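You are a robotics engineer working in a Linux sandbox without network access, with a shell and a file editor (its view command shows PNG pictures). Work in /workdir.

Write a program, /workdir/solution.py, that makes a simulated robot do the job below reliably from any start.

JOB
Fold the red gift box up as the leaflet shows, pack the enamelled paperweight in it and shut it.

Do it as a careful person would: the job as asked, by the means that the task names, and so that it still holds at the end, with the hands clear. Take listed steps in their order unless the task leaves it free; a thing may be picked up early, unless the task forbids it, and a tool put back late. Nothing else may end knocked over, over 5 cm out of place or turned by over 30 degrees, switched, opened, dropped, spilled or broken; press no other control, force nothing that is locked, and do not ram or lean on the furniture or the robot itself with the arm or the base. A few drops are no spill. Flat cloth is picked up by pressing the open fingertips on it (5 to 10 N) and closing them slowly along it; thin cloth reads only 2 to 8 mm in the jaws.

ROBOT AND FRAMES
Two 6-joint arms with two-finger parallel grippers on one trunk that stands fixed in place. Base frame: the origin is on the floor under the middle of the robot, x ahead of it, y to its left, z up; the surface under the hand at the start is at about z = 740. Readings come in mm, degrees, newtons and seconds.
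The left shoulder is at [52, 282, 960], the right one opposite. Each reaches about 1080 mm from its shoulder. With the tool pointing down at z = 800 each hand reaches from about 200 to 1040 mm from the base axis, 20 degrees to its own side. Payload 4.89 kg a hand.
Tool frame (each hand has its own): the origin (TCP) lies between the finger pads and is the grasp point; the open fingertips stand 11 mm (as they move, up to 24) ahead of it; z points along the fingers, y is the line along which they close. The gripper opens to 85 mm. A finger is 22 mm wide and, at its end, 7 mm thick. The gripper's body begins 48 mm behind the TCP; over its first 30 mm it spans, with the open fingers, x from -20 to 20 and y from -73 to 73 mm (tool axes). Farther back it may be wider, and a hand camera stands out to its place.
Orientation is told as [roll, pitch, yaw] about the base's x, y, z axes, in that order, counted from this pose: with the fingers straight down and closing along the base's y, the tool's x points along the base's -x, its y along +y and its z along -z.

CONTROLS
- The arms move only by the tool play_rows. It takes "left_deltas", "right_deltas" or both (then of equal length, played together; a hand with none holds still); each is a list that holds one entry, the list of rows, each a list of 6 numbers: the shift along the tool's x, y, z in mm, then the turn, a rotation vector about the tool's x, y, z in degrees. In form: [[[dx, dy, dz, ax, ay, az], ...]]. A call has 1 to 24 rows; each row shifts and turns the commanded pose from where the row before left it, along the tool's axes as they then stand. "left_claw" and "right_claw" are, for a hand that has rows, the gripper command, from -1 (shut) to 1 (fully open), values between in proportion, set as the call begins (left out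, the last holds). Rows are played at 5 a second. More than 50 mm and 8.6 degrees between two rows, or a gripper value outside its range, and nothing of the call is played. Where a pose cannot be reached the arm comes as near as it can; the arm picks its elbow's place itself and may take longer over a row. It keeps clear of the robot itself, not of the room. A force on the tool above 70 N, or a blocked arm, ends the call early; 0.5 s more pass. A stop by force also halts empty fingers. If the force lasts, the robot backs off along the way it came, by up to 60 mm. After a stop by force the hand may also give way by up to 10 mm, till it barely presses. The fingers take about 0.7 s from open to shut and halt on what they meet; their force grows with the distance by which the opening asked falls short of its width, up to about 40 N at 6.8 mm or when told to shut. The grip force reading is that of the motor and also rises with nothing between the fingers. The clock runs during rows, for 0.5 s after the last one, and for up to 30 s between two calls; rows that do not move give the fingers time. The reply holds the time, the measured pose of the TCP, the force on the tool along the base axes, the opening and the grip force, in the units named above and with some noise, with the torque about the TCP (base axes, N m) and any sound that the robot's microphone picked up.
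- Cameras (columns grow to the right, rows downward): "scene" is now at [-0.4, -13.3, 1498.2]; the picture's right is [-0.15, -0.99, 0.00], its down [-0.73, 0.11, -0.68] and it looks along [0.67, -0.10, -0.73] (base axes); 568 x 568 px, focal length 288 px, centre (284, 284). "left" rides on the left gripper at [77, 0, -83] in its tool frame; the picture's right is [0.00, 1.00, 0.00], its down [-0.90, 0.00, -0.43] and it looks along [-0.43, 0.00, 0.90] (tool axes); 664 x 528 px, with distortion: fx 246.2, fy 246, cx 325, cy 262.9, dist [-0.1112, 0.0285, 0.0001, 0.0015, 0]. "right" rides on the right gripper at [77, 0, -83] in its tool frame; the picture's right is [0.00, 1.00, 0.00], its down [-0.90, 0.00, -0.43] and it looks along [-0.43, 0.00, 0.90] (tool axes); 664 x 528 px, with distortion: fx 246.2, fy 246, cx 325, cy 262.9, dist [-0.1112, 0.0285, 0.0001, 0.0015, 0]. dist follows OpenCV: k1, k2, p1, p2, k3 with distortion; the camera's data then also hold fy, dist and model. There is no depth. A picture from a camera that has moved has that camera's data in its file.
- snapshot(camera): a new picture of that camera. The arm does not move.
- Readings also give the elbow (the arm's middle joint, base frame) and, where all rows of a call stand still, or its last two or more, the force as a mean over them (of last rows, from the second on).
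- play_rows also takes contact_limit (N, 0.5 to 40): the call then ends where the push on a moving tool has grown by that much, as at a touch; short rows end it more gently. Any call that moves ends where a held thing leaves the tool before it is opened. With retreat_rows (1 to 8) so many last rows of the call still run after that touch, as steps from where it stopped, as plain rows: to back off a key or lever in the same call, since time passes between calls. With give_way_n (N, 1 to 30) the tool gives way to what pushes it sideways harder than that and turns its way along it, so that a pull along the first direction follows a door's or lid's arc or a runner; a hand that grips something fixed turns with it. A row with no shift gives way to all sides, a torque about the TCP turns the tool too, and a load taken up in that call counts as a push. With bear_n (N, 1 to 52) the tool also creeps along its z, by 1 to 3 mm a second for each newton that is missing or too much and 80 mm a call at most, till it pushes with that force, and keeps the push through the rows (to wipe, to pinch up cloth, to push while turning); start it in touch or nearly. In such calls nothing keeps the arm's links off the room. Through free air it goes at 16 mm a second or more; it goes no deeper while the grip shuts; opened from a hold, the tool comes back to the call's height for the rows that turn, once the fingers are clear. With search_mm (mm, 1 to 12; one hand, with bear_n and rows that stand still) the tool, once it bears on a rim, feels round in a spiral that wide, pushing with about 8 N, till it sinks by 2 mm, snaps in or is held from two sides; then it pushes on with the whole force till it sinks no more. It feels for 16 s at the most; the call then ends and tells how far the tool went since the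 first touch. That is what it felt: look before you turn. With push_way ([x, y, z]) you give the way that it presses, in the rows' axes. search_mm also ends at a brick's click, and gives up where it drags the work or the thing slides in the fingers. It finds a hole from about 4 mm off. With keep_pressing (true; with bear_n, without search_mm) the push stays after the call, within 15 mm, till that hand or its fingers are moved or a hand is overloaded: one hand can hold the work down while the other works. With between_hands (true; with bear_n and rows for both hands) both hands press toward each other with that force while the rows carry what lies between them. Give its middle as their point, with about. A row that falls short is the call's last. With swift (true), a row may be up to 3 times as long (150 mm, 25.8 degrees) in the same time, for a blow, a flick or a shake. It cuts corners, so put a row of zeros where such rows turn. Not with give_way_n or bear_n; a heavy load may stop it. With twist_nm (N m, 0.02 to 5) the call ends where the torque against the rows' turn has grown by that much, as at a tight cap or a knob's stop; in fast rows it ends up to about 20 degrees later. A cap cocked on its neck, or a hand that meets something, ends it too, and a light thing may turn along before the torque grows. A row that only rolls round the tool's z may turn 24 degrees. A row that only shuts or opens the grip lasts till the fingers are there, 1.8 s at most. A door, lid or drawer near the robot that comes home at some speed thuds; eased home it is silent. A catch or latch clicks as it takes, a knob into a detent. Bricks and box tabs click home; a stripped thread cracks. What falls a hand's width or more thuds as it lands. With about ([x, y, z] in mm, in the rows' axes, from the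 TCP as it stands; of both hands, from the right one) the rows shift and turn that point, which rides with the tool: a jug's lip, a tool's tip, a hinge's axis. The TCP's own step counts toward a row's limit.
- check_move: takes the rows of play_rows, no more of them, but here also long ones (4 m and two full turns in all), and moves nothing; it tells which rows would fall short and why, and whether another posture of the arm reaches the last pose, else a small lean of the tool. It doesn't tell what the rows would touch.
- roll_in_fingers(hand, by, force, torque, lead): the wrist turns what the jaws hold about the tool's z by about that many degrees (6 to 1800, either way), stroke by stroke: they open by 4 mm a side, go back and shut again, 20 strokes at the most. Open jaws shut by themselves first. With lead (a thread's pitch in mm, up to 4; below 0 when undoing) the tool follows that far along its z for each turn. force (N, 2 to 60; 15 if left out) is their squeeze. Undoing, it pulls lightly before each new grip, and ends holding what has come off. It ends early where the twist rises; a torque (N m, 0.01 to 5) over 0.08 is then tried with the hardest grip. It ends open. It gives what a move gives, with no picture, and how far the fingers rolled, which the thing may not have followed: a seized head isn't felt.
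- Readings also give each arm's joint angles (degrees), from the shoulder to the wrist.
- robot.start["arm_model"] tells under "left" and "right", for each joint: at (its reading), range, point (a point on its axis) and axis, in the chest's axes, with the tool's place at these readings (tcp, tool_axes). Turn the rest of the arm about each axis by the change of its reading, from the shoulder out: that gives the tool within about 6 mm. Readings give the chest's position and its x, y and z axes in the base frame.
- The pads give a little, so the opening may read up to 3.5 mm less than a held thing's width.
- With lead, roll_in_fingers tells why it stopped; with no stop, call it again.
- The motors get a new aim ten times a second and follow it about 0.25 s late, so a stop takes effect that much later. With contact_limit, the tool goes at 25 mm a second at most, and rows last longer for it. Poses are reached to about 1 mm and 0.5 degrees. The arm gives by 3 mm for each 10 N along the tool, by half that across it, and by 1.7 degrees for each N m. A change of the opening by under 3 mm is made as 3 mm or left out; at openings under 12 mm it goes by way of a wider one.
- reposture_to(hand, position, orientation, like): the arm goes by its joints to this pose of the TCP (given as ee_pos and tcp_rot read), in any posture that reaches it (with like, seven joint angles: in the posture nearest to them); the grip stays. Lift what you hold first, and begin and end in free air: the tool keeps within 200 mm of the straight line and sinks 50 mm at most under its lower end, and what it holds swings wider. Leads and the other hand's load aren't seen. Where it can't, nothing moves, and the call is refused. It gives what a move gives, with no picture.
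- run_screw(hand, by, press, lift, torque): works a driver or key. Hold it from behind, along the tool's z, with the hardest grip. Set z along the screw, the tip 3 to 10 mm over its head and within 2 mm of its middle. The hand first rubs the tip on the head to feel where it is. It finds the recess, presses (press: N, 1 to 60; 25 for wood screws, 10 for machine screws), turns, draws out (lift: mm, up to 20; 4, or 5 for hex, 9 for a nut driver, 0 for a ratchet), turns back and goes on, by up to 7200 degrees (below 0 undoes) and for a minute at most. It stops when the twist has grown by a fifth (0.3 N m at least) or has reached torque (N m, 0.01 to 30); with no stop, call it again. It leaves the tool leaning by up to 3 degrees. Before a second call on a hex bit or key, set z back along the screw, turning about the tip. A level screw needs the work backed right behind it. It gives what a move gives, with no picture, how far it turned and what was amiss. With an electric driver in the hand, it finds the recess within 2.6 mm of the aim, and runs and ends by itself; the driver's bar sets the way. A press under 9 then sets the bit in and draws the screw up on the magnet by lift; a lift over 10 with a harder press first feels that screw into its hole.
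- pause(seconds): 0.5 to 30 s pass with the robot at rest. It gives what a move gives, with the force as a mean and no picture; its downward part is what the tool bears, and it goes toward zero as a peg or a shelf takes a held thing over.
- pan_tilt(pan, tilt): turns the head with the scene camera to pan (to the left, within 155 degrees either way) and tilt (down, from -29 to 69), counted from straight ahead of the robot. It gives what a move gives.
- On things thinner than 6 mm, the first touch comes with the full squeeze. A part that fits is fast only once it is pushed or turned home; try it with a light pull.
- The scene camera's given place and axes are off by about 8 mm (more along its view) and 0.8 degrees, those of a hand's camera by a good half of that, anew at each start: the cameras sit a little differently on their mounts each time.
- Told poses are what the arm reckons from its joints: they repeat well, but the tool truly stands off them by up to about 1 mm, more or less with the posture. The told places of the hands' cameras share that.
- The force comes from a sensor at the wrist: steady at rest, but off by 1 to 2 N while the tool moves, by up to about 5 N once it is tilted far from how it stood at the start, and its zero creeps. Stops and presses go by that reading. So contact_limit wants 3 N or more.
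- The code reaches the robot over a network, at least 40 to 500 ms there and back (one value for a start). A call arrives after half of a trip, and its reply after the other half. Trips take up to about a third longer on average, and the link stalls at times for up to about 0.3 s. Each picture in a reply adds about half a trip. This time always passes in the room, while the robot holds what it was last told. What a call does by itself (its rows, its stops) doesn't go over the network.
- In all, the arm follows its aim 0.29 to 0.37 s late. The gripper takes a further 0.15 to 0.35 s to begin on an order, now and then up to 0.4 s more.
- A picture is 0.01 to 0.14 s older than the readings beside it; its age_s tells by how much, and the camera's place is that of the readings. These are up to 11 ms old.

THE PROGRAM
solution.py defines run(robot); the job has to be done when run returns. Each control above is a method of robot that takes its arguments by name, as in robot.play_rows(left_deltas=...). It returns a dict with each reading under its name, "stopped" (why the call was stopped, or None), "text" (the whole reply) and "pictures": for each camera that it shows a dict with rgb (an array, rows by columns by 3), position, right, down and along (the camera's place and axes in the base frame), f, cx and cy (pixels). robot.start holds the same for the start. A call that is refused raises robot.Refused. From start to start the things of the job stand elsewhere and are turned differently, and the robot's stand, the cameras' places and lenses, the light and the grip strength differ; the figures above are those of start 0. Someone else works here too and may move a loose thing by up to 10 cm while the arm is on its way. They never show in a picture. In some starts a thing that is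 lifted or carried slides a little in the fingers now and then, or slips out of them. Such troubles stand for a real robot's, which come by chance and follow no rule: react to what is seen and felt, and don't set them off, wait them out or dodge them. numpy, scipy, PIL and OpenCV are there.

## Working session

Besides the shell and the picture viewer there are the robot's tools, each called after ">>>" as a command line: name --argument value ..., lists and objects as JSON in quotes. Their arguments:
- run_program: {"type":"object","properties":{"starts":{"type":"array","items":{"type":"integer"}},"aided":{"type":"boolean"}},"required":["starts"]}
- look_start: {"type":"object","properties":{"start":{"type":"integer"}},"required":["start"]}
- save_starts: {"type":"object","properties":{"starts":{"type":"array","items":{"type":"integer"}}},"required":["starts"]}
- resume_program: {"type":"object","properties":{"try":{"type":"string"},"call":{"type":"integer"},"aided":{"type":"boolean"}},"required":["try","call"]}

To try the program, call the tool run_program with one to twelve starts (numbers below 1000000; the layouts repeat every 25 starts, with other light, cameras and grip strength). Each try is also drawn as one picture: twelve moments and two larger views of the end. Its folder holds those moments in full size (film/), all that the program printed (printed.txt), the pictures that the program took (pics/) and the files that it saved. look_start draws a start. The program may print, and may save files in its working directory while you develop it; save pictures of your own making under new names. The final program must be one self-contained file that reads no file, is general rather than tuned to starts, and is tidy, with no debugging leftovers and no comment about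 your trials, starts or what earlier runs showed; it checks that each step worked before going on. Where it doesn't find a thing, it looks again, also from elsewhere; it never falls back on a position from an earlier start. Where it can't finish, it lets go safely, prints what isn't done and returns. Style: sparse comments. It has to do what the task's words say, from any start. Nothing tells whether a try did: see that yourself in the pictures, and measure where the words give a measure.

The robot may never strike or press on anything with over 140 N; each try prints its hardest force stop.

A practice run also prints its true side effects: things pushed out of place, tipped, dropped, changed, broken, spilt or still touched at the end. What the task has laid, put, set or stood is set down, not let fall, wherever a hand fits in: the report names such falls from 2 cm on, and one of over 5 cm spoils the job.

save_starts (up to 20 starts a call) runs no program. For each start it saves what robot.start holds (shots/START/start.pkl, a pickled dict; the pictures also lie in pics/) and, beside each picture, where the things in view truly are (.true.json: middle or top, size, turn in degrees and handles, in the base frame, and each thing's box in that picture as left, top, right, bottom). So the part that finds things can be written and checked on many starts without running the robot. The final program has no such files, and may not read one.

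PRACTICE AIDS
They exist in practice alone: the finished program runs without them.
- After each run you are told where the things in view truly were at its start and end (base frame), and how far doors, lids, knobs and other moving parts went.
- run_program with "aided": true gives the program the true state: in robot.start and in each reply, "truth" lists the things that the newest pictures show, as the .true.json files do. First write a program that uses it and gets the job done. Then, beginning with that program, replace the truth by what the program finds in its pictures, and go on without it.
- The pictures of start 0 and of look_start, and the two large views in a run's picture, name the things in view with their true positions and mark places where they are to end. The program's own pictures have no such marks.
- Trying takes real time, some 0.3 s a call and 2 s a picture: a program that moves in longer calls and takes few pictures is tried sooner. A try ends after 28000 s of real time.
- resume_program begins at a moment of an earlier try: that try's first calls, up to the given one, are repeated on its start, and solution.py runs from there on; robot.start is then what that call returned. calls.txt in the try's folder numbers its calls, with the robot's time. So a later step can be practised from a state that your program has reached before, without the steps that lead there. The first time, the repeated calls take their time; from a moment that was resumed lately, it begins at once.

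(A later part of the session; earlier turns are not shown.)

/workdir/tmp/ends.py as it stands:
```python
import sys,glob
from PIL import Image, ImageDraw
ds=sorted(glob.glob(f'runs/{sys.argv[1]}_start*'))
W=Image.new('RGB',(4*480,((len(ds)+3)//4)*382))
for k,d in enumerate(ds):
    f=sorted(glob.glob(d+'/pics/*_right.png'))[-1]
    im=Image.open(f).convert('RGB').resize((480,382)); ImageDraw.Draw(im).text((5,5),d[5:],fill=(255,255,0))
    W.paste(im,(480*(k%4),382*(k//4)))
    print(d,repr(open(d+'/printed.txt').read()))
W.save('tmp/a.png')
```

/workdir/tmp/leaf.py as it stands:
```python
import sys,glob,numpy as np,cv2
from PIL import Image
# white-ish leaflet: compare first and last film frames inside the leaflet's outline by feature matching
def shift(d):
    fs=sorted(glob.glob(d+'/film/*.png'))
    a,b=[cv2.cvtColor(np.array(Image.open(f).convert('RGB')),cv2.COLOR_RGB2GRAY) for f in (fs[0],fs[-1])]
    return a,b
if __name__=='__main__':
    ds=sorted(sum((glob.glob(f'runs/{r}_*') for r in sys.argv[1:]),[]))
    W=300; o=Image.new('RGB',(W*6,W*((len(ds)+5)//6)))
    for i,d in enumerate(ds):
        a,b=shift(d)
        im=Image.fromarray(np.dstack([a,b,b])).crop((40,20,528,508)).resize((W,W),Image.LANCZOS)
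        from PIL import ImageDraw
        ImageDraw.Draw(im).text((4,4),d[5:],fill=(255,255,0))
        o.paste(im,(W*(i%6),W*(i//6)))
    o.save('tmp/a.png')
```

>>> run_program --starts '[267,292,130,131,132,133,197,198,199,209,213,262]'

```text
start 267: the program ran to its end; ended at 939 s after 496 calls; force stops 0; side effects: none; picture: runs/117_start267/film.png
truly, at the start (base frame, mm): red gift box middle [361.0, 124.0, 741.0], turned -38.0 degrees; enamelled paperweight middle [399.0, -149.0, 751.0], turned 18.0 degrees; red gift box inside top [362.0, 125.0, 743.0], turned -38.0 degrees; box leaflet middle [703.0, 72.0, 873.0], turned -75.0 degrees; red gift box right side middle [449.0, 54.0, 741.0], turned to 0.0 degrees (shut 90.0, open 0.0); red gift box lid flap middle [497.0, 296.0, 741.0], turned to 0.0 degrees (shut 90.0, open 0.0); red gift box right front ear middle [399.0, -9.0, 741.0], turned to -0.0 degrees (shut 90.0, open 0.0); red gift box right back ear middle [497.0, 115.0, 741.0], turned to 0.0 degrees (shut 90.0, open 0.0); red gift box lid middle [455.0, 243.0, 741.0], turned to -0.0 degrees (shut 90.0, open 0.0); red gift box left lid wing middle [376.0, 308.0, 741.0], turned to 0.0 degrees (shut 90.0, open 0.0); red gift box right lid wing middle [536.0, 181.0, 741.0], turned to 0.0 degrees (shut 90.0, open 0.0); red gift box back wall middle [409.0, 185.0, 741.0], turned to -0.0 degrees (shut 90.0, open 0.0); red gift box left back ear middle [320.0, 255.0, 741.0], turned to 0.0 degrees (shut 90.0, open 0.0); red gift box front wall middle [312.0, 63.0, 741.0], turned to -0.0 degrees (shut 90.0, open 0.0); red gift box wall top middle [297.0, 43.0, 741.0], turned to -0.0 degrees (shut 90.0, open 0.0); red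 gift box inner wall middle [281.0, 24.0, 741.0], turned to -0.0 degrees (shut 90.0, open 0.0)
truly, at the end (base frame, mm): red gift box lid middle [483.0, 345.0, 785.0], turned to 92.4 degrees (shut 90.0, open 0.0); red gift box wall top middle [480.0, 284.0, 785.0], turned to 85.6 degrees (shut 90.0, open 0.0); red gift box left side middle [391.0, 341.0, 763.0], turned to 90.2 degrees (shut 90.0, open 0.0); red gift box back wall middle [484.0, 396.0, 763.0], turned to 87.0 degrees (shut 90.0, open 0.0); red gift box lid flap middle [481.0, 293.0, 768.0], turned to 86.9 degrees (shut 90.0, open 0.0); red gift box inner wall middle [480.0, 288.0, 764.0], turned to 93.4 degrees (shut 90.0, open 0.0); red gift box front wall middle [480.0, 281.0, 763.0], turned to 89.3 degrees (shut 90.0, open 0.0); red gift box right side middle [574.0, 334.0, 763.0], turned to 89.7 degrees (shut 90.0, open 0.0)
truly, parts that move: red gift box right side turns from 90 (shut) to 0 (open) degrees: 0 at the start, 0 to 146.4 on the way, 89.7 at the end; red gift box lid flap turns from 90 (shut) to 0 (open) degrees: 0 at the start, -2.7 to 102.2 on the way, 86.9 at the end; red gift box right front ear turns from 90 (shut) to 0 (open) degrees: -0 at the start, -27.9 to 154.8 on the way, 89.5 at the end; red gift box right back ear turns from 90 (shut) to 0 (open) degrees: 0 at the start, -27.9 to 156.7 on the way, 89.3 at the end; red gift box lid turns from 90 (shut) to 0 (open) degrees: -0 at the start, -3.4 to 92.4 on the way, 92.4 at the end; red gift box left lid wing turns from 90 (shut) to 0 (open) degrees: 0 at the start, -0.2 to 161.8 on the way, 93.7 at the end; red gift box right lid wing turns from 90 (shut) to 0 (open) degrees: 0 at the start, -0.5 to 171.1 on the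 way, 89.1 at the end; red gift box back wall turns from 90 (shut) to 0 (open) degrees: -0 at the start, -0.1 to 90.9 on the way, 87 at the end

start 292: the program ran to its end; ended at 963 s after 572 calls; force stops 0; side effects: none; picture: runs/117_start292/film.png
truly, at the start (base frame, mm): red gift box middle [361.0, 124.0, 741.0], turned -38.0 degrees; enamelled paperweight middle [399.0, -149.0, 751.0], turned 18.0 degrees; red gift box inside top [362.0, 125.0, 743.0], turned -38.0 degrees; red gift box lid flap middle [497.0, 296.0, 741.0], turned to 0.0 degrees (shut 90.0, open 0.0); red gift box lid middle [455.0, 243.0, 741.0], turned to -0.0 degrees (shut 90.0, open 0.0); red gift box right lid wing middle [536.0, 181.0, 741.0], turned to 0.0 degrees (shut 90.0, open 0.0); red gift box back wall middle [409.0, 185.0, 741.0], turned to -0.0 degrees (shut 90.0, open 0.0); red gift box left lid wing middle [376.0, 308.0, 741.0], turned to 0.0 degrees (shut 90.0, open 0.0); red gift box right back ear middle [497.0, 115.0, 741.0], turned to 0.0 degrees (shut 90.0, open 0.0); box leaflet middle [703.0, 72.0, 873.0], turned -75.0 degrees; red gift box left back ear middle [320.0, 255.0, 741.0], turned to 0.0 degrees (shut 90.0, open 0.0); red gift box right front ear middle [399.0, -9.0, 741.0], turned to -0.0 degrees (shut 90.0, open 0.0); red gift box right side middle [449.0, 54.0, 741.0], turned to 0.0 degrees (shut 90.0, open 0.0); red gift box left side middle [272.0, 194.0, 741.0], turned to 0.0 degrees (shut 90.0, open 0.0); red gift box front wall middle [312.0, 63.0, 741.0], turned to -0.0 degrees (shut 90.0, open 0.0); red gift box wall top middle [297.0, 43.0, 741.0], turned to -0.0 degrees (shut 90.0, open 0.0)
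truly, at the end (base frame, mm): red gift box inside top [472.0, 371.0, 743.0], turned -1.0 degrees; red gift box lid middle [472.0, 377.0, 786.0], turned to 91.5 degrees (shut 90.0, open 0.0); red gift box wall top middle [472.0, 316.0, 785.0], turned to 84.0 degrees (shut 90.0, open 0.0); red gift box lid flap middle [472.0, 325.0, 770.0], turned to 87.7 degrees (shut 90.0, open 0.0); red gift box left side middle [381.0, 371.0, 763.0], turned to 90.0 degrees (shut 90.0, open 0.0); red gift box inner wall middle [472.0, 320.0, 764.0], turned to 95.0 degrees (shut 90.0, open 0.0); red gift box front wall middle [472.0, 313.0, 763.0], turned to 89.3 degrees (shut 90.0, open 0.0); red gift box back wall middle [473.0, 428.0, 763.0], turned to 86.9 degrees (shut 90.0, open 0.0); red gift box right side middle [564.0, 369.0, 763.0], turned to 89.7 degrees (shut 90.0, open 0.0)
truly, parts that move: red gift box lid flap turns from 90 (shut) to 0 (open) degrees: 0 at the start, -6.7 to 101.4 on the way, 87.7 at the end; red gift box lid turns from 90 (shut) to 0 (open) degrees: -0 at the start, -0.5 to 91.5 on the way, 91.5 at the end; red gift box right lid wing turns from 90 (shut) to 0 (open) degrees: 0 at the start, 0 to 166.7 on the way, 95.8 at the end; red gift box back wall turns from 90 (shut) to 0 (open) degrees: -0 at the start, -0.1 to 91.5 on the way, 86.9 at the end; red gift box left lid wing turns from 90 (shut) to 0 (open) degrees: 0 at the start, -0.3 to 166.7 on the way, 96 at the end; red gift box right back ear turns from 90 (shut) to 0 (open) degrees: 0 at the start, -29.4 to 156.7 on the way, 89.3 at the end; red gift box left back ear turns from 90 (shut) to 0 (open) degrees: 0 at the start, -47.1 to 158.3 on the way, 89.3 at the end; red gift box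 right front ear turns from 90 (shut) to 0 (open) degrees: -0 at the start, -29.5 to 156.8 on the way, 89.5 at the end
pack: stopped in row 19 (right hand): the held thing left the tool; the commanded pose is now the measured one
pack: the right hand met something on its way down

start 130: the program ran to its end; ended at 895 s after 453 calls; force stops 0; side effects: none; picture: runs/117_start130/film.png
truly, at the start (base frame, mm): red gift box middle [743.0, 22.0, 741.0], turned -176.0 degrees; enamelled paperweight middle [786.0, -326.0, 751.0], turned 62.0 degrees; red gift box inside top [743.0, 21.0, 743.0], turned -176.0 degrees; red gift box right front ear middle [625.0, 95.0, 741.0], turned to -0.0 degrees (shut 90.0, open 0.0); red gift box lid flap middle [758.0, -197.0, 741.0], turned to 0.0 degrees (shut 90.0, open 0.0); red gift box inner wall middle [735.0, 150.0, 741.0], turned to -0.0 degrees (shut 90.0, open 0.0); red gift box wall top middle [736.0, 125.0, 741.0], turned to -0.0 degrees (shut 90.0, open 0.0); red gift box front wall middle [738.0, 100.0, 741.0], turned to -0.0 degrees (shut 90.0, open 0.0); red gift box right side middle [630.0, 15.0, 741.0], turned to 0.0 degrees (shut 90.0, open 0.0); red gift box right lid wing middle [651.0, -138.0, 741.0], turned to 0.0 degrees (shut 90.0, open 0.0); red gift box lid middle [753.0, -129.0, 741.0], turned to -0.0 degrees (shut 90.0, open 0.0); red gift box right back ear middle [636.0, -63.0, 741.0], turned to 0.0 degrees (shut 90.0, open 0.0); red gift box left front ear middle [851.0, 110.0, 741.0], turned to -0.0 degrees (shut 90.0, open 0.0); red gift box back wall middle [748.0, -56.0, 741.0], turned to -0.0 degrees (shut 90.0, open 0.0); red gift box left side middle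 [856.0, 30.0, 741.0], turned to 0.0 degrees (shut 90.0, open 0.0); red gift box left lid wing middle [856.0, -124.0, 741.0], turned to 0.0 degrees (shut 90.0, open 0.0)
truly, at the end (base frame, mm): 
truly, parts that move: red gift box right front ear turns from 90 (shut) to 0 (open) degrees: -0 at the start, -27.9 to 156.7 on the way, 89.5 at the end; red gift box lid flap turns from 90 (shut) to 0 (open) degrees: 0 at the start, -2.1 to 103.9 on the way, 87.1 at the end; red gift box inner wall turns from 90 (shut) to 0 (open) degrees: -0 at the start, -0.7 to 108.9 on the way, 95.9 at the end; red gift box wall top turns from 90 (shut) to 0 (open) degrees: -0 at the start, -0.5 to 98.4 on the way, 83.1 at the end; red gift box front wall turns from 90 (shut) to 0 (open) degrees: -0 at the start, -0.1 to 90.8 on the way, 89.3 at the end; red gift box right side turns from 90 (shut) to 0 (open) degrees: 0 at the start, 0 to 146.4 on the way, 89.5 at the end; red gift box right lid wing turns from 90 (shut) to 0 (open) degrees: 0 at the start, -0.2 to 159 on the way, 90.5 at the end; red gift box lid turns from 90 (shut) to 0 (open) degrees: -0 at the start, -3.3 to 92.2 on the way, 92.2 at the end

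start 131: the program ran to its end; ended at 1060 s after 547 calls; force stops 0; side effects: none; picture: runs/117_start131/film.png
truly, at the start (base frame, mm): red gift box middle [777.0, 45.0, 741.0], turned 8.0 degrees; enamelled paperweight middle [778.0, -185.0, 751.0], turned 49.0 degrees; red gift box inside top [776.0, 47.0, 743.0], turned 8.0 degrees; red gift box left lid wing middle [653.0, 182.0, 741.0], turned to 0.0 degrees (shut 90.0, open 0.0); red gift box lid middle [755.0, 195.0, 741.0], turned to -0.0 degrees (shut 90.0, open 0.0); red gift box lid flap middle [745.0, 262.0, 741.0], turned to 0.0 degrees (shut 90.0, open 0.0); red gift box left back ear middle [654.0, 105.0, 741.0], turned to 0.0 degrees (shut 90.0, open 0.0); red gift box back wall middle [765.0, 122.0, 741.0], turned to -0.0 degrees (shut 90.0, open 0.0); red gift box right lid wing middle [856.0, 212.0, 741.0], turned to 0.0 degrees (shut 90.0, open 0.0); red gift box left side middle [665.0, 29.0, 741.0], turned to 0.0 degrees (shut 90.0, open 0.0); red gift box left front ear middle [676.0, -51.0, 741.0], turned to -0.0 degrees (shut 90.0, open 0.0); red gift box right back ear middle [877.0, 138.0, 741.0], turned to 0.0 degrees (shut 90.0, open 0.0); red gift box inner wall middle [795.0, -81.0, 741.0], turned to -0.0 degrees (shut 90.0, open 0.0); red gift box wall top middle [791.0, -57.0, 741.0], turned to -0.0 degrees (shut 90.0, open 0.0); red gift box front wall middle [788.0, -33.0, 741.0], turned to -0.0 degrees (shut 90.0, open 0.0); red gift box right side middle [889.0, 61.0, 741.0], turned to 0.0 degrees (shut 90.0, open 0.0)
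truly, at the end (base frame, mm): 
truly, parts that move: red gift box left lid wing turns from 90 (shut) to 0 (open) degrees: 0 at the start, -0.6 to 161.8 on the way, 93.2 at the end; red gift box lid turns from 90 (shut) to 0 (open) degrees: -0 at the start, -4 to 92 on the way, 92 at the end; red gift box lid flap turns from 90 (shut) to 0 (open) degrees: 0 at the start, -6.5 to 114.2 on the way, 87.3 at the end; red gift box left back ear turns from 90 (shut) to 0 (open) degrees: 0 at the start, -38.3 to 159.3 on the way, 89.3 at the end; red gift box back wall turns from 90 (shut) to 0 (open) degrees: -0 at the start, -0.7 to 91.5 on the way, 87 at the end; red gift box right lid wing turns from 90 (shut) to 0 (open) degrees: 0 at the start, -0.5 to 159.9 on the way, 89.7 at the end; red gift box left side turns from 90 (shut) to 0 (open) degrees: 0 at the start, 0 to 148.9 on the way, 90 at the end; red gift box left front ear turns from 90 (shut) to 0 (open) degrees: -0 at the start, -38.3 to 154.3 on the way, 89.5 at the end
back wall: the cover sank back
back wall: the cover sank back
back wall: the cover sank back
back wall: the cover sank back

start 132: the program ran to its end; ended at 796 s after 457 calls; force stops 0; side effects: none; picture: runs/117_start132/film.png
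truly, at the start (base frame, mm): red gift box middle [831.0, 141.0, 741.0], turned 7.0 degrees; enamelled paperweight middle [805.0, -237.0, 751.0], turned 108.0 degrees; red gift box inside top [830.0, 142.0, 743.0], turned 7.0 degrees; red gift box left lid wing middle [710.0, 281.0, 741.0], turned to 0.0 degrees (shut 90.0, open 0.0); red gift box left back ear middle [709.0, 204.0, 741.0], turned to 0.0 degrees (shut 90.0, open 0.0); red gift box left side middle [718.0, 127.0, 741.0], turned to 0.0 degrees (shut 90.0, open 0.0); red gift box lid middle [812.0, 291.0, 741.0], turned to -0.0 degrees (shut 90.0, open 0.0); red gift box back wall middle [821.0, 218.0, 741.0], turned to -0.0 degrees (shut 90.0, open 0.0); red gift box lid flap middle [804.0, 359.0, 741.0], turned to 0.0 degrees (shut 90.0, open 0.0); red gift box left front ear middle [728.0, 47.0, 741.0], turned to -0.0 degrees (shut 90.0, open 0.0); red gift box front wall middle [840.0, 63.0, 741.0], turned to -0.0 degrees (shut 90.0, open 0.0); red gift box right lid wing middle [914.0, 306.0, 741.0], turned to 0.0 degrees (shut 90.0, open 0.0); red gift box wall top middle [843.0, 38.0, 741.0], turned to -0.0 degrees (shut 90.0, open 0.0); red gift box inner wall middle [846.0, 14.0, 741.0], turned to -0.0 degrees (shut 90.0, open 0.0); red gift box right back ear middle [933.0, 232.0, 741.0], turned to 0.0 degrees (shut 90.0, open 0.0)
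truly, at the end (base frame, mm): red gift box left lid wing middle [613.0, 100.0, 770.0], turned to 89.8 degrees (shut 90.0, open 0.0); red gift box left side middle [608.0, 97.0, 763.0], turned to 89.8 degrees (shut 90.0, open 0.0)
truly, parts that move: red gift box left lid wing turns from 90 (shut) to 0 (open) degrees: 0 at the start, 0 to 159.4 on the way, 89.8 at the end; red gift box left back ear turns from 90 (shut) to 0 (open) degrees: 0 at the start, -27.9 to 155.9 on the way, 89.3 at the end; red gift box left side turns from 90 (shut) to 0 (open) degrees: 0 at the start, 0 to 146.2 on the way, 89.8 at the end; red gift box lid turns from 90 (shut) to 0 (open) degrees: -0 at the start, -1.2 to 91.9 on the way, 91.9 at the end; red gift box back wall turns from 90 (shut) to 0 (open) degrees: -0 at the start, -0.1 to 91.4 on the way, 86.9 at the end; red gift box lid flap turns from 90 (shut) to 0 (open) degrees: 0 at the start, -5 to 102.3 on the way, 87.4 at the end; red gift box left front ear turns from 90 (shut) to 0 (open) degrees: -0 at the start, -27.9 to 157.7 on the way, 89.5 at the end; red gift box front wall turns from 90 (shut) to 0 (open) degrees: -0 at the start, -0 to 90 on the way, 89.4 at the end

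start 133: the program ran to its end; ended at 913 s after 472 calls; force stops 0; side effects: none; picture: runs/117_start133/film.png
truly, at the start (base frame, mm): red gift box middle [830.0, 138.0, 741.0], turned -15.0 degrees; enamelled paperweight middle [792.0, -258.0, 751.0], turned 105.0 degrees; red gift box inside top [831.0, 140.0, 743.0], turned -15.0 degrees; red gift box left back ear middle [741.0, 242.0, 741.0], turned to 0.0 degrees (shut 90.0, open 0.0); red gift box left side middle [721.0, 168.0, 741.0], turned to 0.0 degrees (shut 90.0, open 0.0); red gift box left lid wing middle [771.0, 313.0, 741.0], turned to 0.0 degrees (shut 90.0, open 0.0); red gift box left front ear middle [700.0, 90.0, 741.0], turned to -0.0 degrees (shut 90.0, open 0.0); red gift box back wall middle [850.0, 214.0, 741.0], turned to -0.0 degrees (shut 90.0, open 0.0); red gift box lid middle [869.0, 285.0, 741.0], turned to -0.0 degrees (shut 90.0, open 0.0); red gift box front wall middle [810.0, 63.0, 741.0], turned to -0.0 degrees (shut 90.0, open 0.0); red gift box wall top middle [804.0, 39.0, 741.0], turned to -0.0 degrees (shut 90.0, open 0.0); red gift box inner wall middle [797.0, 15.0, 741.0], turned to -0.0 degrees (shut 90.0, open 0.0); red gift box lid flap middle [887.0, 351.0, 741.0], turned to 0.0 degrees (shut 90.0, open 0.0)
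truly, at the end (base frame, mm): 
truly, parts that move: red gift box left back ear turns from 90 (shut) to 0 (open) degrees: 0 at the start, -27.9 to 157.8 on the way, 89.3 at the end; red gift box left side turns from 90 (shut) to 0 (open) degrees: 0 at the start, 0 to 146.4 on the way, 89.8 at the end; red gift box left lid wing turns from 90 (shut) to 0 (open) degrees: 0 at the start, -0.6 to 163.4 on the way, 95.1 at the end; red gift box left front ear turns from 90 (shut) to 0 (open) degrees: -0 at the start, -27.9 to 155.7 on the way, 89.5 at the end; red gift box back wall turns from 90 (shut) to 0 (open) degrees: -0 at the start, -0.1 to 90.6 on the way, 87 at the end; red gift box lid turns from 90 (shut) to 0 (open) degrees: -0 at the start, -3.9 to 92.1 on the way, 92.1 at the end; red gift box front wall turns from 90 (shut) to 0 (open) degrees: -0 at the start, -0.3 to 90.7 on the way, 89.3 at the end; red gift box wall top turns from 90 (shut) to 0 (open) degrees: -0 at the start, -0.6 to 98.5 on the way, 83.8 at the end

start 197: the program ran to its end; ended at 872 s after 451 calls; force stops 0; side effects: none; picture: runs/117_start197/film.png
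truly, at the start (base frame, mm): red gift box middle [743.0, -82.0, 741.0], turned -174.0 degrees; enamelled paperweight middle [684.0, -392.0, 751.0], turned 135.0 degrees; red gift box inside top [743.0, -83.0, 743.0], turned -174.0 degrees; red gift box inner wall middle [730.0, 45.0, 741.0], turned to -0.0 degrees (shut 90.0, open 0.0); red gift box wall top middle [732.0, 21.0, 741.0], turned to -0.0 degrees (shut 90.0, open 0.0); red gift box right front ear middle [622.0, -14.0, 741.0], turned to -0.0 degrees (shut 90.0, open 0.0); red gift box front wall middle [735.0, -4.0, 741.0], turned to -0.0 degrees (shut 90.0, open 0.0); red gift box right lid wing middle [658.0, -246.0, 741.0], turned to 0.0 degrees (shut 90.0, open 0.0); red gift box lid flap middle [767.0, -300.0, 741.0], turned to 0.0 degrees (shut 90.0, open 0.0); red gift box right side middle [631.0, -94.0, 741.0], turned to 0.0 degrees (shut 90.0, open 0.0); red gift box right back ear middle [639.0, -171.0, 741.0], turned to 0.0 degrees (shut 90.0, open 0.0); red gift box left front ear middle [847.0, 10.0, 741.0], turned to -0.0 degrees (shut 90.0, open 0.0); red gift box lid middle [759.0, -232.0, 741.0], turned to -0.0 degrees (shut 90.0, open 0.0); red gift box back wall middle [752.0, -160.0, 741.0], turned to -0.0 degrees (shut 90.0, open 0.0); red gift box left side middle [856.0, -70.0, 741.0], turned to 0.0 degrees (shut 90.0, open 0.0); red gift box left lid wing middle [862.0, -224.0, 741.0], turned to 0.0 degrees (shut 90.0, open 0.0)
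truly, at the end (base frame, mm): 
truly, parts that move: red gift box inner wall turns from 90 (shut) to 0 (open) degrees: -0 at the start, -0.8 to 108.6 on the way, 96.5 at the end; red gift box wall top turns from 90 (shut) to 0 (open) degrees: -0 at the start, -0.5 to 98.4 on the way, 82.5 at the end; red gift box right front ear turns from 90 (shut) to 0 (open) degrees: -0 at the start, -25.1 to 154.2 on the way, 89.5 at the end; red gift box front wall turns from 90 (shut) to 0 (open) degrees: -0 at the start, -0 to 90.7 on the way, 89.3 at the end; red gift box right lid wing turns from 90 (shut) to 0 (open) degrees: 0 at the start, -0.2 to 161.7 on the way, 93.4 at the end; red gift box lid flap turns from 90 (shut) to 0 (open) degrees: 0 at the start, -10 to 102.1 on the way, 87.1 at the end; red gift box right side turns from 90 (shut) to 0 (open) degrees: 0 at the start, 0 to 145 on the way, 89 at the end; red gift box right back ear turns from 90 (shut) to 0 (open) degrees: 0 at the start, -25.1 to 156.1 on the way, 89.4 at the end

start 198: the program ran to its end; ended at 783 s after 454 calls; force stops 0; side effects: none; picture: runs/117_start198/film.png
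truly, at the start (base frame, mm): red gift box middle [753.0, 86.0, 741.0], turned 33.0 degrees; enamelled paperweight middle [682.0, -225.0, 751.0], turned -107.0 degrees; red gift box inside top [752.0, 87.0, 743.0], turned 33.0 degrees; red gift box lid flap middle [633.0, 270.0, 741.0], turned to 0.0 degrees (shut 90.0, open 0.0); red gift box left lid wing middle [583.0, 159.0, 741.0], turned to 0.0 degrees (shut 90.0, open 0.0); red gift box lid middle [670.0, 213.0, 741.0], turned to -0.0 degrees (shut 90.0, open 0.0); red gift box right lid wing middle [755.0, 271.0, 741.0], turned to 0.0 degrees (shut 90.0, open 0.0); red gift box back wall middle [710.0, 152.0, 741.0], turned to -0.0 degrees (shut 90.0, open 0.0); red gift box left back ear middle [616.0, 90.0, 741.0], turned to 0.0 degrees (shut 90.0, open 0.0); red gift box left front ear middle [702.0, -43.0, 741.0], turned to -0.0 degrees (shut 90.0, open 0.0); red gift box right back ear middle [805.0, 212.0, 741.0], turned to 0.0 degrees (shut 90.0, open 0.0); red gift box inner wall middle [822.0, -21.0, 741.0], turned to -0.0 degrees (shut 90.0, open 0.0); red gift box left side middle [658.0, 24.0, 741.0], turned to 0.0 degrees (shut 90.0, open 0.0); red gift box wall top middle [809.0, -1.0, 741.0], turned to -0.0 degrees (shut 90.0, open 0.0); red gift box front wall middle [795.0, 20.0, 741.0], turned to -0.0 degrees (shut 90.0, open 0.0); red gift box right side middle [848.0, 147.0, 741.0], turned to 0.0 degrees (shut 90.0, open 0.0)
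truly, at the end (base frame, mm): red gift box left lid wing middle [587.0, 76.0, 770.0], turned to 95.0 degrees (shut 90.0, open 0.0); red gift box left side middle [581.0, 71.0, 763.0], turned to 89.6 degrees (shut 90.0, open 0.0)
truly, parts that move: red gift box lid flap turns from 90 (shut) to 0 (open) degrees: 0 at the start, -3.1 to 102.1 on the way, 87 at the end; red gift box left lid wing turns from 90 (shut) to 0 (open) degrees: 0 at the start, -0.4 to 164.6 on the way, 95 at the end; red gift box lid turns from 90 (shut) to 0 (open) degrees: -0 at the start, -3 to 92.3 on the way, 92.3 at the end; red gift box right lid wing turns from 90 (shut) to 0 (open) degrees: 0 at the start, -0.2 to 161.9 on the way, 92.2 at the end; red gift box back wall turns from 90 (shut) to 0 (open) degrees: -0 at the start, -0.1 to 90.9 on the way, 87 at the end; red gift box left back ear turns from 90 (shut) to 0 (open) degrees: 0 at the start, -36.5 to 158.1 on the way, 89.3 at the end; red gift box left front ear turns from 90 (shut) to 0 (open) degrees: -0 at the start, -36.6 to 156.7 on the way, 89.5 at the end; red gift box right back ear turns from 90 (shut) to 0 (open) degrees: 0 at the start, -27.9 to 155.4 on the way, 89.4 at the end

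start 199: the program ran to its end; ended at 784 s after 445 calls; force stops 0; side effects: none; picture: runs/117_start199/film.png
truly, at the start (base frame, mm): red gift box middle [767.0, 109.0, 741.0], turned -118.0 degrees; enamelled paperweight middle [823.0, -263.0, 751.0], turned 164.0 degrees; red gift box inside top [769.0, 109.0, 743.0], turned -118.0 degrees; red gift box inner wall middle [655.0, 169.0, 741.0], turned to -0.0 degrees (shut 90.0, open 0.0); red gift box wall top middle [676.0, 158.0, 741.0], turned to -0.0 degrees (shut 90.0, open 0.0); red gift box front wall middle [698.0, 146.0, 741.0], turned to -0.0 degrees (shut 90.0, open 0.0); red gift box left front ear middle [749.0, 247.0, 741.0], turned to -0.0 degrees (shut 90.0, open 0.0); red gift box right front ear middle [643.0, 47.0, 741.0], turned to -0.0 degrees (shut 90.0, open 0.0); red gift box left side middle [820.0, 209.0, 741.0], turned to 0.0 degrees (shut 90.0, open 0.0); red gift box right side middle [714.0, 10.0, 741.0], turned to 0.0 degrees (shut 90.0, open 0.0); red gift box back wall middle [836.0, 73.0, 741.0], turned to -0.0 degrees (shut 90.0, open 0.0); red gift box left back ear middle [889.0, 173.0, 741.0], turned to 0.0 degrees (shut 90.0, open 0.0); red gift box right back ear middle [783.0, -27.0, 741.0], turned to 0.0 degrees (shut 90.0, open 0.0); red gift box lid middle [901.0, 38.0, 741.0], turned to -0.0 degrees (shut 90.0, open 0.0); red gift box left lid wing middle [951.0, 128.0, 741.0], turned to 0.0 degrees (shut 90.0, open 0.0)
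truly, at the end (base frame, mm): red gift box middle [708.0, 7.0, 741.0], turned 3.0 degrees
truly, parts that move: red gift box inner wall turns from 90 (shut) to 0 (open) degrees: -0 at the start, -0.8 to 108.8 on the way, 94.8 at the end; red gift box wall top turns from 90 (shut) to 0 (open) degrees: -0 at the start, -0.5 to 98.4 on the way, 84.2 at the end; red gift box front wall turns from 90 (shut) to 0 (open) degrees: -0 at the start, -0.6 to 90.6 on the way, 89.3 at the end; red gift box left front ear turns from 90 (shut) to 0 (open) degrees: -0 at the start, -33.4 to 158.4 on the way, 89.5 at the end; red gift box right front ear turns from 90 (shut) to 0 (open) degrees: -0 at the start, -42.8 to 157.4 on the way, 89.5 at the end; red gift box left side turns from 90 (shut) to 0 (open) degrees: 0 at the start, 0 to 147.7 on the way, 89.5 at the end; red gift box right side turns from 90 (shut) to 0 (open) degrees: 0 at the start, 0 to 150 on the way, 89.5 at the end; red gift box back wall turns from 90 (shut) to 0 (open) degrees: -0 at the start, -0.1 to 90.6 on the way, 87 at the end

start 209: the program ran to its end; ended at 874 s after 463 calls; force stops 0; side effects: none; picture: runs/117_start209/film.png
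truly, at the start (base frame, mm): red gift box middle [791.0, 108.0, 741.0], turned 44.0 degrees; enamelled paperweight middle [971.0, -43.0, 751.0], turned -44.0 degrees; red gift box inside top [790.0, 109.0, 743.0], turned 44.0 degrees; red gift box lid flap middle [640.0, 267.0, 741.0], turned to 0.0 degrees (shut 90.0, open 0.0); red gift box lid middle [687.0, 217.0, 741.0], turned to -0.0 degrees (shut 90.0, open 0.0); red gift box right lid wing middle [759.0, 290.0, 741.0], turned to 0.0 degrees (shut 90.0, open 0.0); red gift box left lid wing middle [611.0, 148.0, 741.0], turned to 0.0 degrees (shut 90.0, open 0.0); red gift box left front ear middle [765.0, -28.0, 741.0], turned to -0.0 degrees (shut 90.0, open 0.0); red gift box back wall middle [737.0, 164.0, 741.0], turned to -0.0 degrees (shut 90.0, open 0.0); red gift box right back ear middle [819.0, 242.0, 741.0], turned to 0.0 degrees (shut 90.0, open 0.0); red gift box left back ear middle [656.0, 86.0, 741.0], turned to 0.0 degrees (shut 90.0, open 0.0); red gift box left side middle [709.0, 30.0, 741.0], turned to 0.0 degrees (shut 90.0, open 0.0); red gift box right side middle [873.0, 186.0, 741.0], turned to 0.0 degrees (shut 90.0, open 0.0)
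truly, at the end (base frame, mm): red gift box left lid wing middle [492.0, 273.0, 770.0], turned to 90.9 degrees (shut 90.0, open 0.0); red gift box left side middle [487.0, 269.0, 763.0], turned to 89.0 degrees (shut 90.0, open 0.0); red gift box lid middle [579.0, 272.0, 785.0], turned to 92.2 degrees (shut 90.0, open 0.0); red gift box back wall middle [581.0, 322.0, 763.0], turned to 87.0 degrees (shut 90.0, open 0.0); red gift box wall top middle [576.0, 211.0, 785.0], turned to 81.9 degrees (shut 90.0, open 0.0); red gift box lid flap middle [577.0, 219.0, 769.0], turned to 87.1 degrees (shut 90.0, open 0.0); red gift box inner wall middle [576.0, 215.0, 764.0], turned to 97.1 degrees (shut 90.0, open 0.0); red gift box front wall middle [576.0, 208.0, 763.0], turned to 89.4 degrees (shut 90.0, open 0.0); red gift box right side middle [670.0, 260.0, 763.0], turned to 89.5 degrees (shut 90.0, open 0.0)
truly, parts that move: red gift box lid flap turns from 90 (shut) to 0 (open) degrees: 0 at the start, -5 to 103.6 on the way, 87.1 at the end; red gift box lid turns from 90 (shut) to 0 (open) degrees: -0 at the start, -3.6 to 92.2 on the way, 92.2 at the end; red gift box right lid wing turns from 90 (shut) to 0 (open) degrees: 0 at the start, -0.1 to 145.2 on the way, 87.4 at the end; red gift box left lid wing turns from 90 (shut) to 0 (open) degrees: 0 at the start, 0 to 157.8 on the way, 90.9 at the end; red gift box left front ear turns from 90 (shut) to 0 (open) degrees: -0 at the start, -39.6 to 156.2 on the way, 89.5 at the end; red gift box back wall turns from 90 (shut) to 0 (open) degrees: -0 at the start, -0.3 to 91.6 on the way, 87 at the end; red gift box right back ear turns from 90 (shut) to 0 (open) degrees: 0 at the start, -27.9 to 158.7 on the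 way, 89.3 at the end; red gift box left back ear turns from 90 (shut) to 0 (open) degrees: 0 at the start, -39.5 to 156.5 on the way, 89.4 at the end

start 213: the program ran to its end; ended at 923 s after 452 calls; force stops 0; side effects: none; picture: runs/117_start213/film.png
truly, at the start (base frame, mm): red gift box middle [820.0, 10.0, 741.0], turned -164.0 degrees; enamelled paperweight middle [863.0, -276.0, 751.0], turned -15.0 degrees; red gift box inside top [821.0, 8.0, 743.0], turned -164.0 degrees; red gift box right lid wing middle [763.0, -166.0, 741.0], turned to 0.0 degrees (shut 90.0, open 0.0); red gift box right front ear middle [690.0, 57.0, 741.0], turned to -0.0 degrees (shut 90.0, open 0.0); red gift box lid flap middle [880.0, -202.0, 741.0], turned to 0.0 degrees (shut 90.0, open 0.0); red gift box right back ear middle [733.0, -95.0, 741.0], turned to 0.0 degrees (shut 90.0, open 0.0); red gift box inner wall middle [786.0, 133.0, 741.0], turned to -0.0 degrees (shut 90.0, open 0.0); red gift box right side middle [711.0, -21.0, 741.0], turned to 0.0 degrees (shut 90.0, open 0.0); red gift box wall top middle [792.0, 109.0, 741.0], turned to -0.0 degrees (shut 90.0, open 0.0); red gift box lid middle [861.0, -136.0, 741.0], turned to -0.0 degrees (shut 90.0, open 0.0); red gift box front wall middle [799.0, 85.0, 741.0], turned to -0.0 degrees (shut 90.0, open 0.0); red gift box back wall middle [841.0, -65.0, 741.0], turned to -0.0 degrees (shut 90.0, open 0.0); red gift box left lid wing middle [961.0, -110.0, 741.0], turned to 0.0 degrees (shut 90.0, open 0.0)
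truly, at the end (base frame, mm): 
truly, parts that move: red gift box right lid wing turns from 90 (shut) to 0 (open) degrees: 0 at the start, -0.2 to 158.7 on the way, 91.9 at the end; red gift box right front ear turns from 90 (shut) to 0 (open) degrees: -0 at the start, -27.9 to 154.5 on the way, 89.5 at the end; red gift box lid flap turns from 90 (shut) to 0 (open) degrees: 0 at the start, -3.9 to 103.1 on the way, 87.3 at the end; red gift box right back ear turns from 90 (shut) to 0 (open) degrees: 0 at the start, -27.9 to 158.1 on the way, 89.3 at the end; red gift box inner wall turns from 90 (shut) to 0 (open) degrees: -0 at the start, -0 to 108 on the way, 97.2 at the end; red gift box right side turns from 90 (shut) to 0 (open) degrees: 0 at the start, 0 to 146.4 on the way, 89.8 at the end; red gift box wall top turns from 90 (shut) to 0 (open) degrees: -0 at the start, -0.6 to 98.5 on the way, 81.8 at the end; red gift box lid turns from 90 (shut) to 0 (open) degrees: -0 at the start, -3.8 to 91.9 on the way, 91.9 at the end

start 262: the program ran to its end; ended at 779 s after 460 calls; force stops 0; side effects: none; picture: runs/117_start262/film.png
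truly, at the start (base frame, mm): red gift box middle [392.0, 5.0, 741.0], turned 17.0 degrees; enamelled paperweight middle [424.0, -205.0, 751.0], turned -6.0 degrees; red gift box inside top [392.0, 7.0, 743.0], turned 17.0 degrees; box leaflet middle [702.0, 28.0, 873.0], turned -109.0 degrees; red gift box inner wall middle [430.0, -117.0, 741.0], turned to -0.0 degrees (shut 90.0, open 0.0); red gift box right back ear middle [477.0, 113.0, 741.0], turned to 0.0 degrees (shut 90.0, open 0.0); red gift box right side middle [500.0, 39.0, 741.0], turned to 0.0 degrees (shut 90.0, open 0.0); red gift box wall top middle [423.0, -93.0, 741.0], turned to -0.0 degrees (shut 90.0, open 0.0); red gift box right lid wing middle [444.0, 182.0, 741.0], turned to 0.0 degrees (shut 90.0, open 0.0); red gift box right front ear middle [524.0, -38.0, 741.0], turned to -0.0 degrees (shut 90.0, open 0.0); red gift box front wall middle [416.0, -70.0, 741.0], turned to -0.0 degrees (shut 90.0, open 0.0); red gift box back wall middle [369.0, 80.0, 741.0], turned to -0.0 degrees (shut 90.0, open 0.0); red gift box left front ear middle [308.0, -105.0, 741.0], turned to -0.0 degrees (shut 90.0, open 0.0); red gift box lid middle [347.0, 149.0, 741.0], turned to -0.0 degrees (shut 90.0, open 0.0); red gift box lid flap middle [327.0, 215.0, 741.0], turned to 0.0 degrees (shut 90.0, open 0.0)
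truly, at the end (base frame, mm): red gift box back wall middle [478.0, 85.0, 763.0], turned to 87.0 degrees (shut 90.0, open 0.0); red gift box left lid wing middle [381.0, 52.0, 770.0], turned to 90.1 degrees (shut 90.0, open 0.0); red gift box lid middle [467.0, 36.0, 785.0], turned to 92.3 degrees (shut 90.0, open 0.0); red gift box left side middle [376.0, 48.0, 763.0], turned to 90.0 degrees (shut 90.0, open 0.0); red gift box wall top middle [454.0, -24.0, 785.0], turned to 86.3 degrees (shut 90.0, open 0.0); red gift box front wall middle [453.0, -27.0, 763.0], turned to 89.3 degrees (shut 90.0, open 0.0)
truly, parts that move: red gift box inner wall turns from 90 (shut) to 0 (open) degrees: -0 at the start, -0.9 to 108.9 on the way, 92.8 at the end; red gift box right back ear turns from 90 (shut) to 0 (open) degrees: 0 at the start, -27.9 to 158.4 on the way, 89.3 at the end; red gift box right side turns from 90 (shut) to 0 (open) degrees: 0 at the start, 0 to 146.5 on the way, 90 at the end; red gift box wall top turns from 90 (shut) to 0 (open) degrees: -0 at the start, -0.6 to 98.1 on the way, 86.3 at the end; red gift box right lid wing turns from 90 (shut) to 0 (open) degrees: 0 at the start, -0.7 to 159.3 on the way, 90.5 at the end; red gift box right front ear turns from 90 (shut) to 0 (open) degrees: -0 at the start, -27.9 to 159 on the way, 89.5 at the end; red gift box front wall turns from 90 (shut) to 0 (open) degrees: -0 at the start, -0.2 to 90.7 on the way, 89.3 at the end; red gift box back wall turns from 90 (shut) to 0 (open) degrees: -0 at the start, -0.1 to 90.6 on the way, 87 at the end
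```

```bash
cd /workdir; python3 tmp/ends.py 117 >/dev/null; python3 -c "
import cv2; im=cv2.imread('tmp/a.png'); cv2.imwrite('tmp/b.png',cv2.resize(im,None,fx=.7,fy=.7,interpolation=cv2.INTER_AREA))"; python3 tmp/leaf.py 117
```

```text
(no output)
```

View /workdir/tmp/b.png

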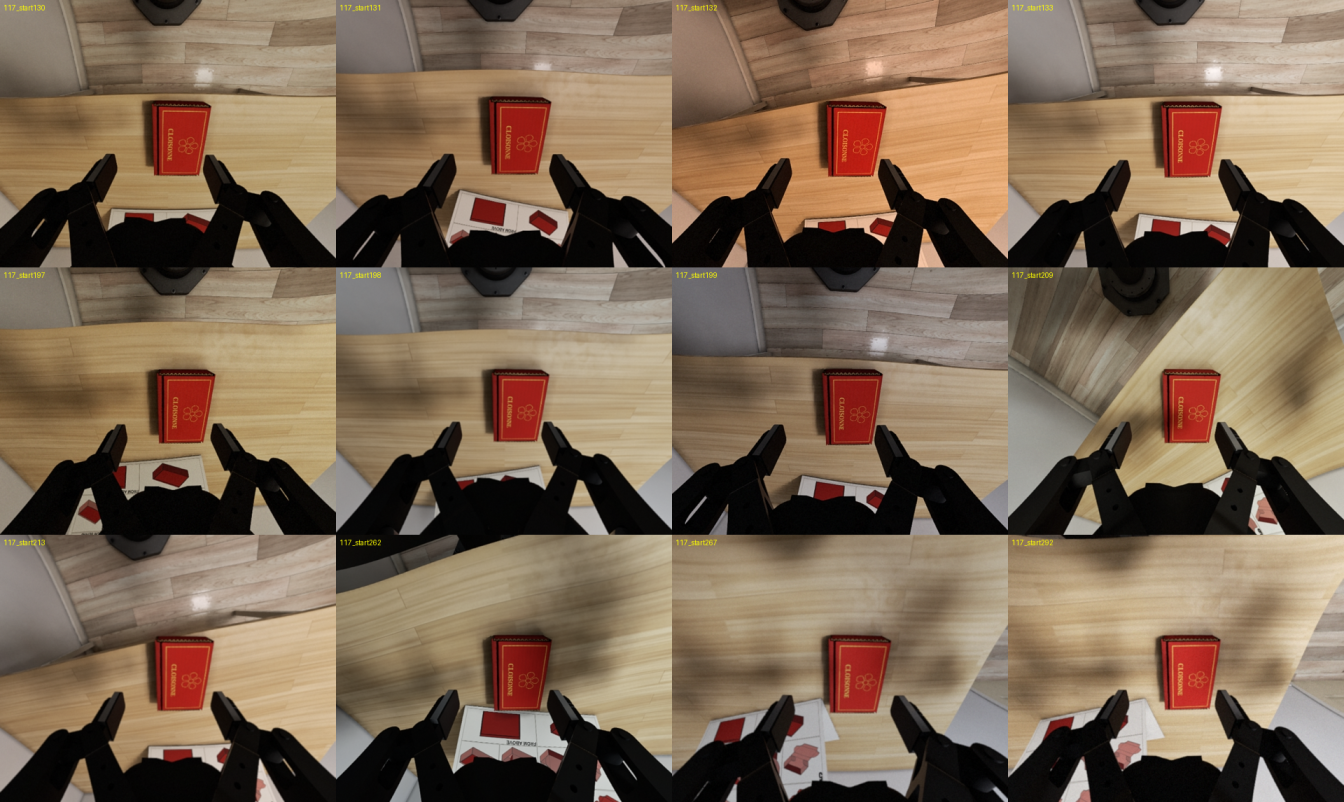

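```bash
cd /workdir && cp tmp/a.png tmp/leaf117.png; sed -n '/def see_cover/,/def fold_wing/p' src/f_job.py; sed -n '/^def match_cover/,/^def /p' src/b_vision.py; ls runs/117_start131/pics | grep png | awk -F_ '$1>255 && $1<440' | tr '\n' ' '; cat tmp/slips.py
```

```text
    def see_cover(self, hand, spot=(-30, 235, 0, 180)):
        """Find how back wall and lid have come to rest."""
        self.box.loose.add('back wall')
        view = self.hover(hand, spot, 85)
        self.box.loose.discard('back wall')
        self.box = match_cover(view, self.box)
        return view

    def raise_back(self, task):
        """Tip the tray up onto its back wall and set it down again; the cover comes halfway up with it."""
        arms, station = self.arms, self.take_station(task)[0]
        hand, end = station.worker, np.sign(station.spots[1][0])

        def at(angle, out=0):
            return self.box.pose(*tipped(end, angle, out))

        arms.settle(hand, at(0, 110), at(0, 60), opening=30)
        self.pinch(hand, at(0), 'side wall')
        self.box.loose.add(task)
        self.height = 180
        arms.move(hand, *map(at, np.linspace(0, 97, 20)), rest=1, carrying=True)
        arms.pause(5)
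        arms.move(hand, *map(at, np.linspace(97, 0, 20)), rest=1, carrying=True, contact_limit=15)
        arms.grip(hand, 30)
        arms.move(hand, at(0, 70))
        self.box.angles.update(RAISED)
        self.see_cover(LEFT)
        if self.box.angles['back wall'] < 35:
            raise Trouble('the cover sank back')

    def fold_wing(self, name):
def match_cover(view, box):
    """The box with back wall and lid at whatever angles fit its silhouette best."""
    def overlap(trial):
        return view.evidence[card_mask(view, trial, PANELS)].sum()

    trials = [box.bent(dict(zip(SWAYING, pair))) for pair in grid_of(np.arange(0, 91, 10), np.arange(0, 91, 10))]
    # The leaflet's red drawings can mislead the overlap, so the expected angles are tried as well.
    return best_fit(view, [fit_box([view], trial) for trial in sorted(trials, key=overlap)[-3:] + [box]])


def find_blank(view):
291_right.png 300_left.png 318_left.png 323_scene.png 326_left.png 328_left.png 345_left.png 348_scene.png 351_left.png 353_left.png 370_left.png 373_scene.png 376_left.png 378_left.png 395_left.png 398_scene.png 401_left.png 403_left.png 420_left.png 425_right.png 434_left.png import sys,glob
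from PIL import Image,ImageDraw
# last pictures of the packing stage (rows = tries)
ds=sys.argv[1:]; W,H=332,264; o=Image.new('RGB',(W*6,H*2*len(ds)))
for r,d in enumerate(ds):
    fs=sorted(glob.glob(f'runs/{d}/pics/*.png'))[-14:-2]
    for i,f in enumerate(fs):
        im=Image.open(f).convert('RGB').resize((W,H)); ImageDraw.Draw(im).text((4,4),d[4:]+' '+f.split('/')[-1],fill=(255,255,0))
        o.paste(im,(W*(i%6),H*(2*r+i//6)))
o.save('tmp/a.png')
```

```bash
cd /workdir && cat tmp/c3.py | head -30; sed -n '/^def fit_box/,/^def match_cover/p' src/b_vision.py; python3 - <<'E'
import cv2,numpy as np
d='runs/117_start131/pics/'
ims=[]
for n in ('318_left','326_left','345_left','370_left','395_left','420_left'):
    im=cv2.imread(d+n+'.png')[40:400,60:600]; cv2.putText(im,n,(4,14),0,.5,(0,255,255),1); ims.append(im)
cv2.imwrite('tmp/a.png',np.vstack([np.hstack(ims[:3]),np.hstack(ims[3:])]))
E
```

```text
import sys,pickle; sys.path.insert(0,'tmp')
from replay_find import *
ang={'front wall':90,'wall top':88,'inner wall':92,'side+':90,'side-':90,'front ear+':90,'front ear-':90,'back ear+':90,'back ear-':90,'wing+':90,'wing-':90,'flap':57,**RAISED}
def box_from(pic,spot,ang):
    y=np.array(pic['right']); yaw=np.degrees(np.arctan2(y[1],y[0]))-90
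    o=Place(*pic['position'][:2],yaw,TABLE).child(77,0,0).child(-spot[0],-spot[1],0)
    return Box(*o.origin[:2],yaw,ang)
def show(v,b): return f"({b.angles['back wall']:.0f},{b.angles['lid']:.0f}) {agreement(v,b)[0]}/{agreement(v,b)[1]:.2f} ov{v.evidence[card_mask(v,b,PANELS)].sum():.0f}"
if __name__=='__main__':
  for s,p in ((172,'387_left'),(176,'388_left'),(192,'423_left')):
    d=f'runs/103_start{s}'
    V,box,mounts,fs=replay(d); pickle.dump(mounts,open(f'tmp/m{s}.pkl','wb'))
    pic=load(f'{d}/pics/{p}.png'); v=View('left',pic,mounts['left'])
    b=box_from(pic,(-30,235),ang)
    ov=lambda t: v.evidence[card_mask(v,t,PANELS)].sum()
    *trials,shut=[b.bent(dict(zip(SWAYING,p))) for p in grid_of(np.arange(0,91,10),np.arange(0,91,10))]
    print(s,'top3',[show(v,fit_box([v],t)) for t in sorted(trials,key=ov)[-3:]],'| shut',show(v,fit_box([v],shut)),'| raised',show(v,fit_box([v],b)))
def fit_box(views, box, calibrate=False, spans=(12, 6, 3, 2)):
    """Align the box and its raised cover with the views; with calibrate, the cameras' mounts are fitted too."""
    mounts = {view.name: view.mount for view in views} if calibrate else {}
    start = np.r_[box.origin[:2], box.yaw, [box.angles.get(hinge, 0) for hinge in SWAYING], np.zeros(6 * len(mounts))]
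    spread = np.concatenate([[30, 30, 10], [4 if hinge in box.angles else 1e-3 for hinge in SWAYING]]
                            + [np.repeat(MOUNT_ERROR[name], 3) for name in mounts])
    values = np.concatenate([start[:5], *mounts.values()])

    def placed(v):
        for k, mount in enumerate(mounts.values()):
            mount[:] = v[5 + 6 * k:11 + 6 * k]
        return Box(*v[:3], {**box.angles, **{h: a for h, a in zip(SWAYING, v[3:5]) if h in box.angles}}, box.loose)

    for span in spans:
        now, matches = placed(values), []
        for view in views:
            points, normals, sway = silhouette(view, now)
            pixels = view.project(now.world(points))
            offsets = find_edges(view, pixels, normals, span)
            ok = np.isfinite(offsets)
            scale = 1 / np.hypot(1, np.minimum(points[ok, 2] / 45, 1)) / (span / 4)
            matches.append((view, (points - sway @ values[3:5])[ok], sway[ok], normals[ok],
                            (pixels * normals).sum(1)[ok] + offsets[ok], scale))

        def errors(v):
            trial = placed(v)
            gaps = np.concatenate([((view.project(trial.world(points + sway @ v[3:5])) * normals).sum(1) - aim) * scale
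                                   for view, points, sway, normals, aim, scale in matches])
            return np.r_[gaps / (1 + gaps ** 2 / 2) ** 0.3, (v - start) / spread]

        values = least_squares(errors, values, x_scale=spread, max_nfev=12).x
    return placed(values)


def search_box(view, near, shift, twist):
    """The best-fitting box within a shift and a twist of near."""
    frames = fold_frames(near.angles)
    spots = np.vstack([on_panel(frames[name], 0.85 * rim[::3] + 0.15 * rim.mean(0))
                       for name, (rim, _) in RIMS.items() if near.known(name)])
    evidence = cv2.GaussianBlur(view.evidence, (0, 0), 1.5)
    reach = np.arange(-shift, shift + 1, 8.0)
    shifts = np.pad(grid_of(reach, reach), ((0, 0), (0, 1)))
    found = []
    for turned in (near.child(0, 0, yaw) for yaw in np.arange(-twist, twist + 1, 5.0)):
        scores = sample(evidence, view.project(turned.world(spots) + shifts[:, None]), 0).mean(1)
        found.append((scores.max(), Box(*(near.origin + shifts[scores.argmax()])[:2], turned.yaw, near.angles, near.loose)))
    boxes = [box for _, box in sorted(found, key=lambda item: -item[0])]
    rivals = [box for box in boxes if abs(wrap(box.yaw - boxes[0].yaw)) > 30]
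    return best_fit(view, [fit_box([view], box) for box in boxes[:1] + rivals[:1]])


def card_mask(view, box, names):
    """Where in the picture these panels would show."""
    frames, mask = fold_frames(box.angles), np.zeros(view.redness.shape, np.uint8)
    for name in names:
        cv2.fillPoly(mask, [np.int32(np.round(view.project(box.world(on_panel(frames[name], RIMS[name][0])))))], 1)
    return mask > 0


def match_cover(view, box):
```

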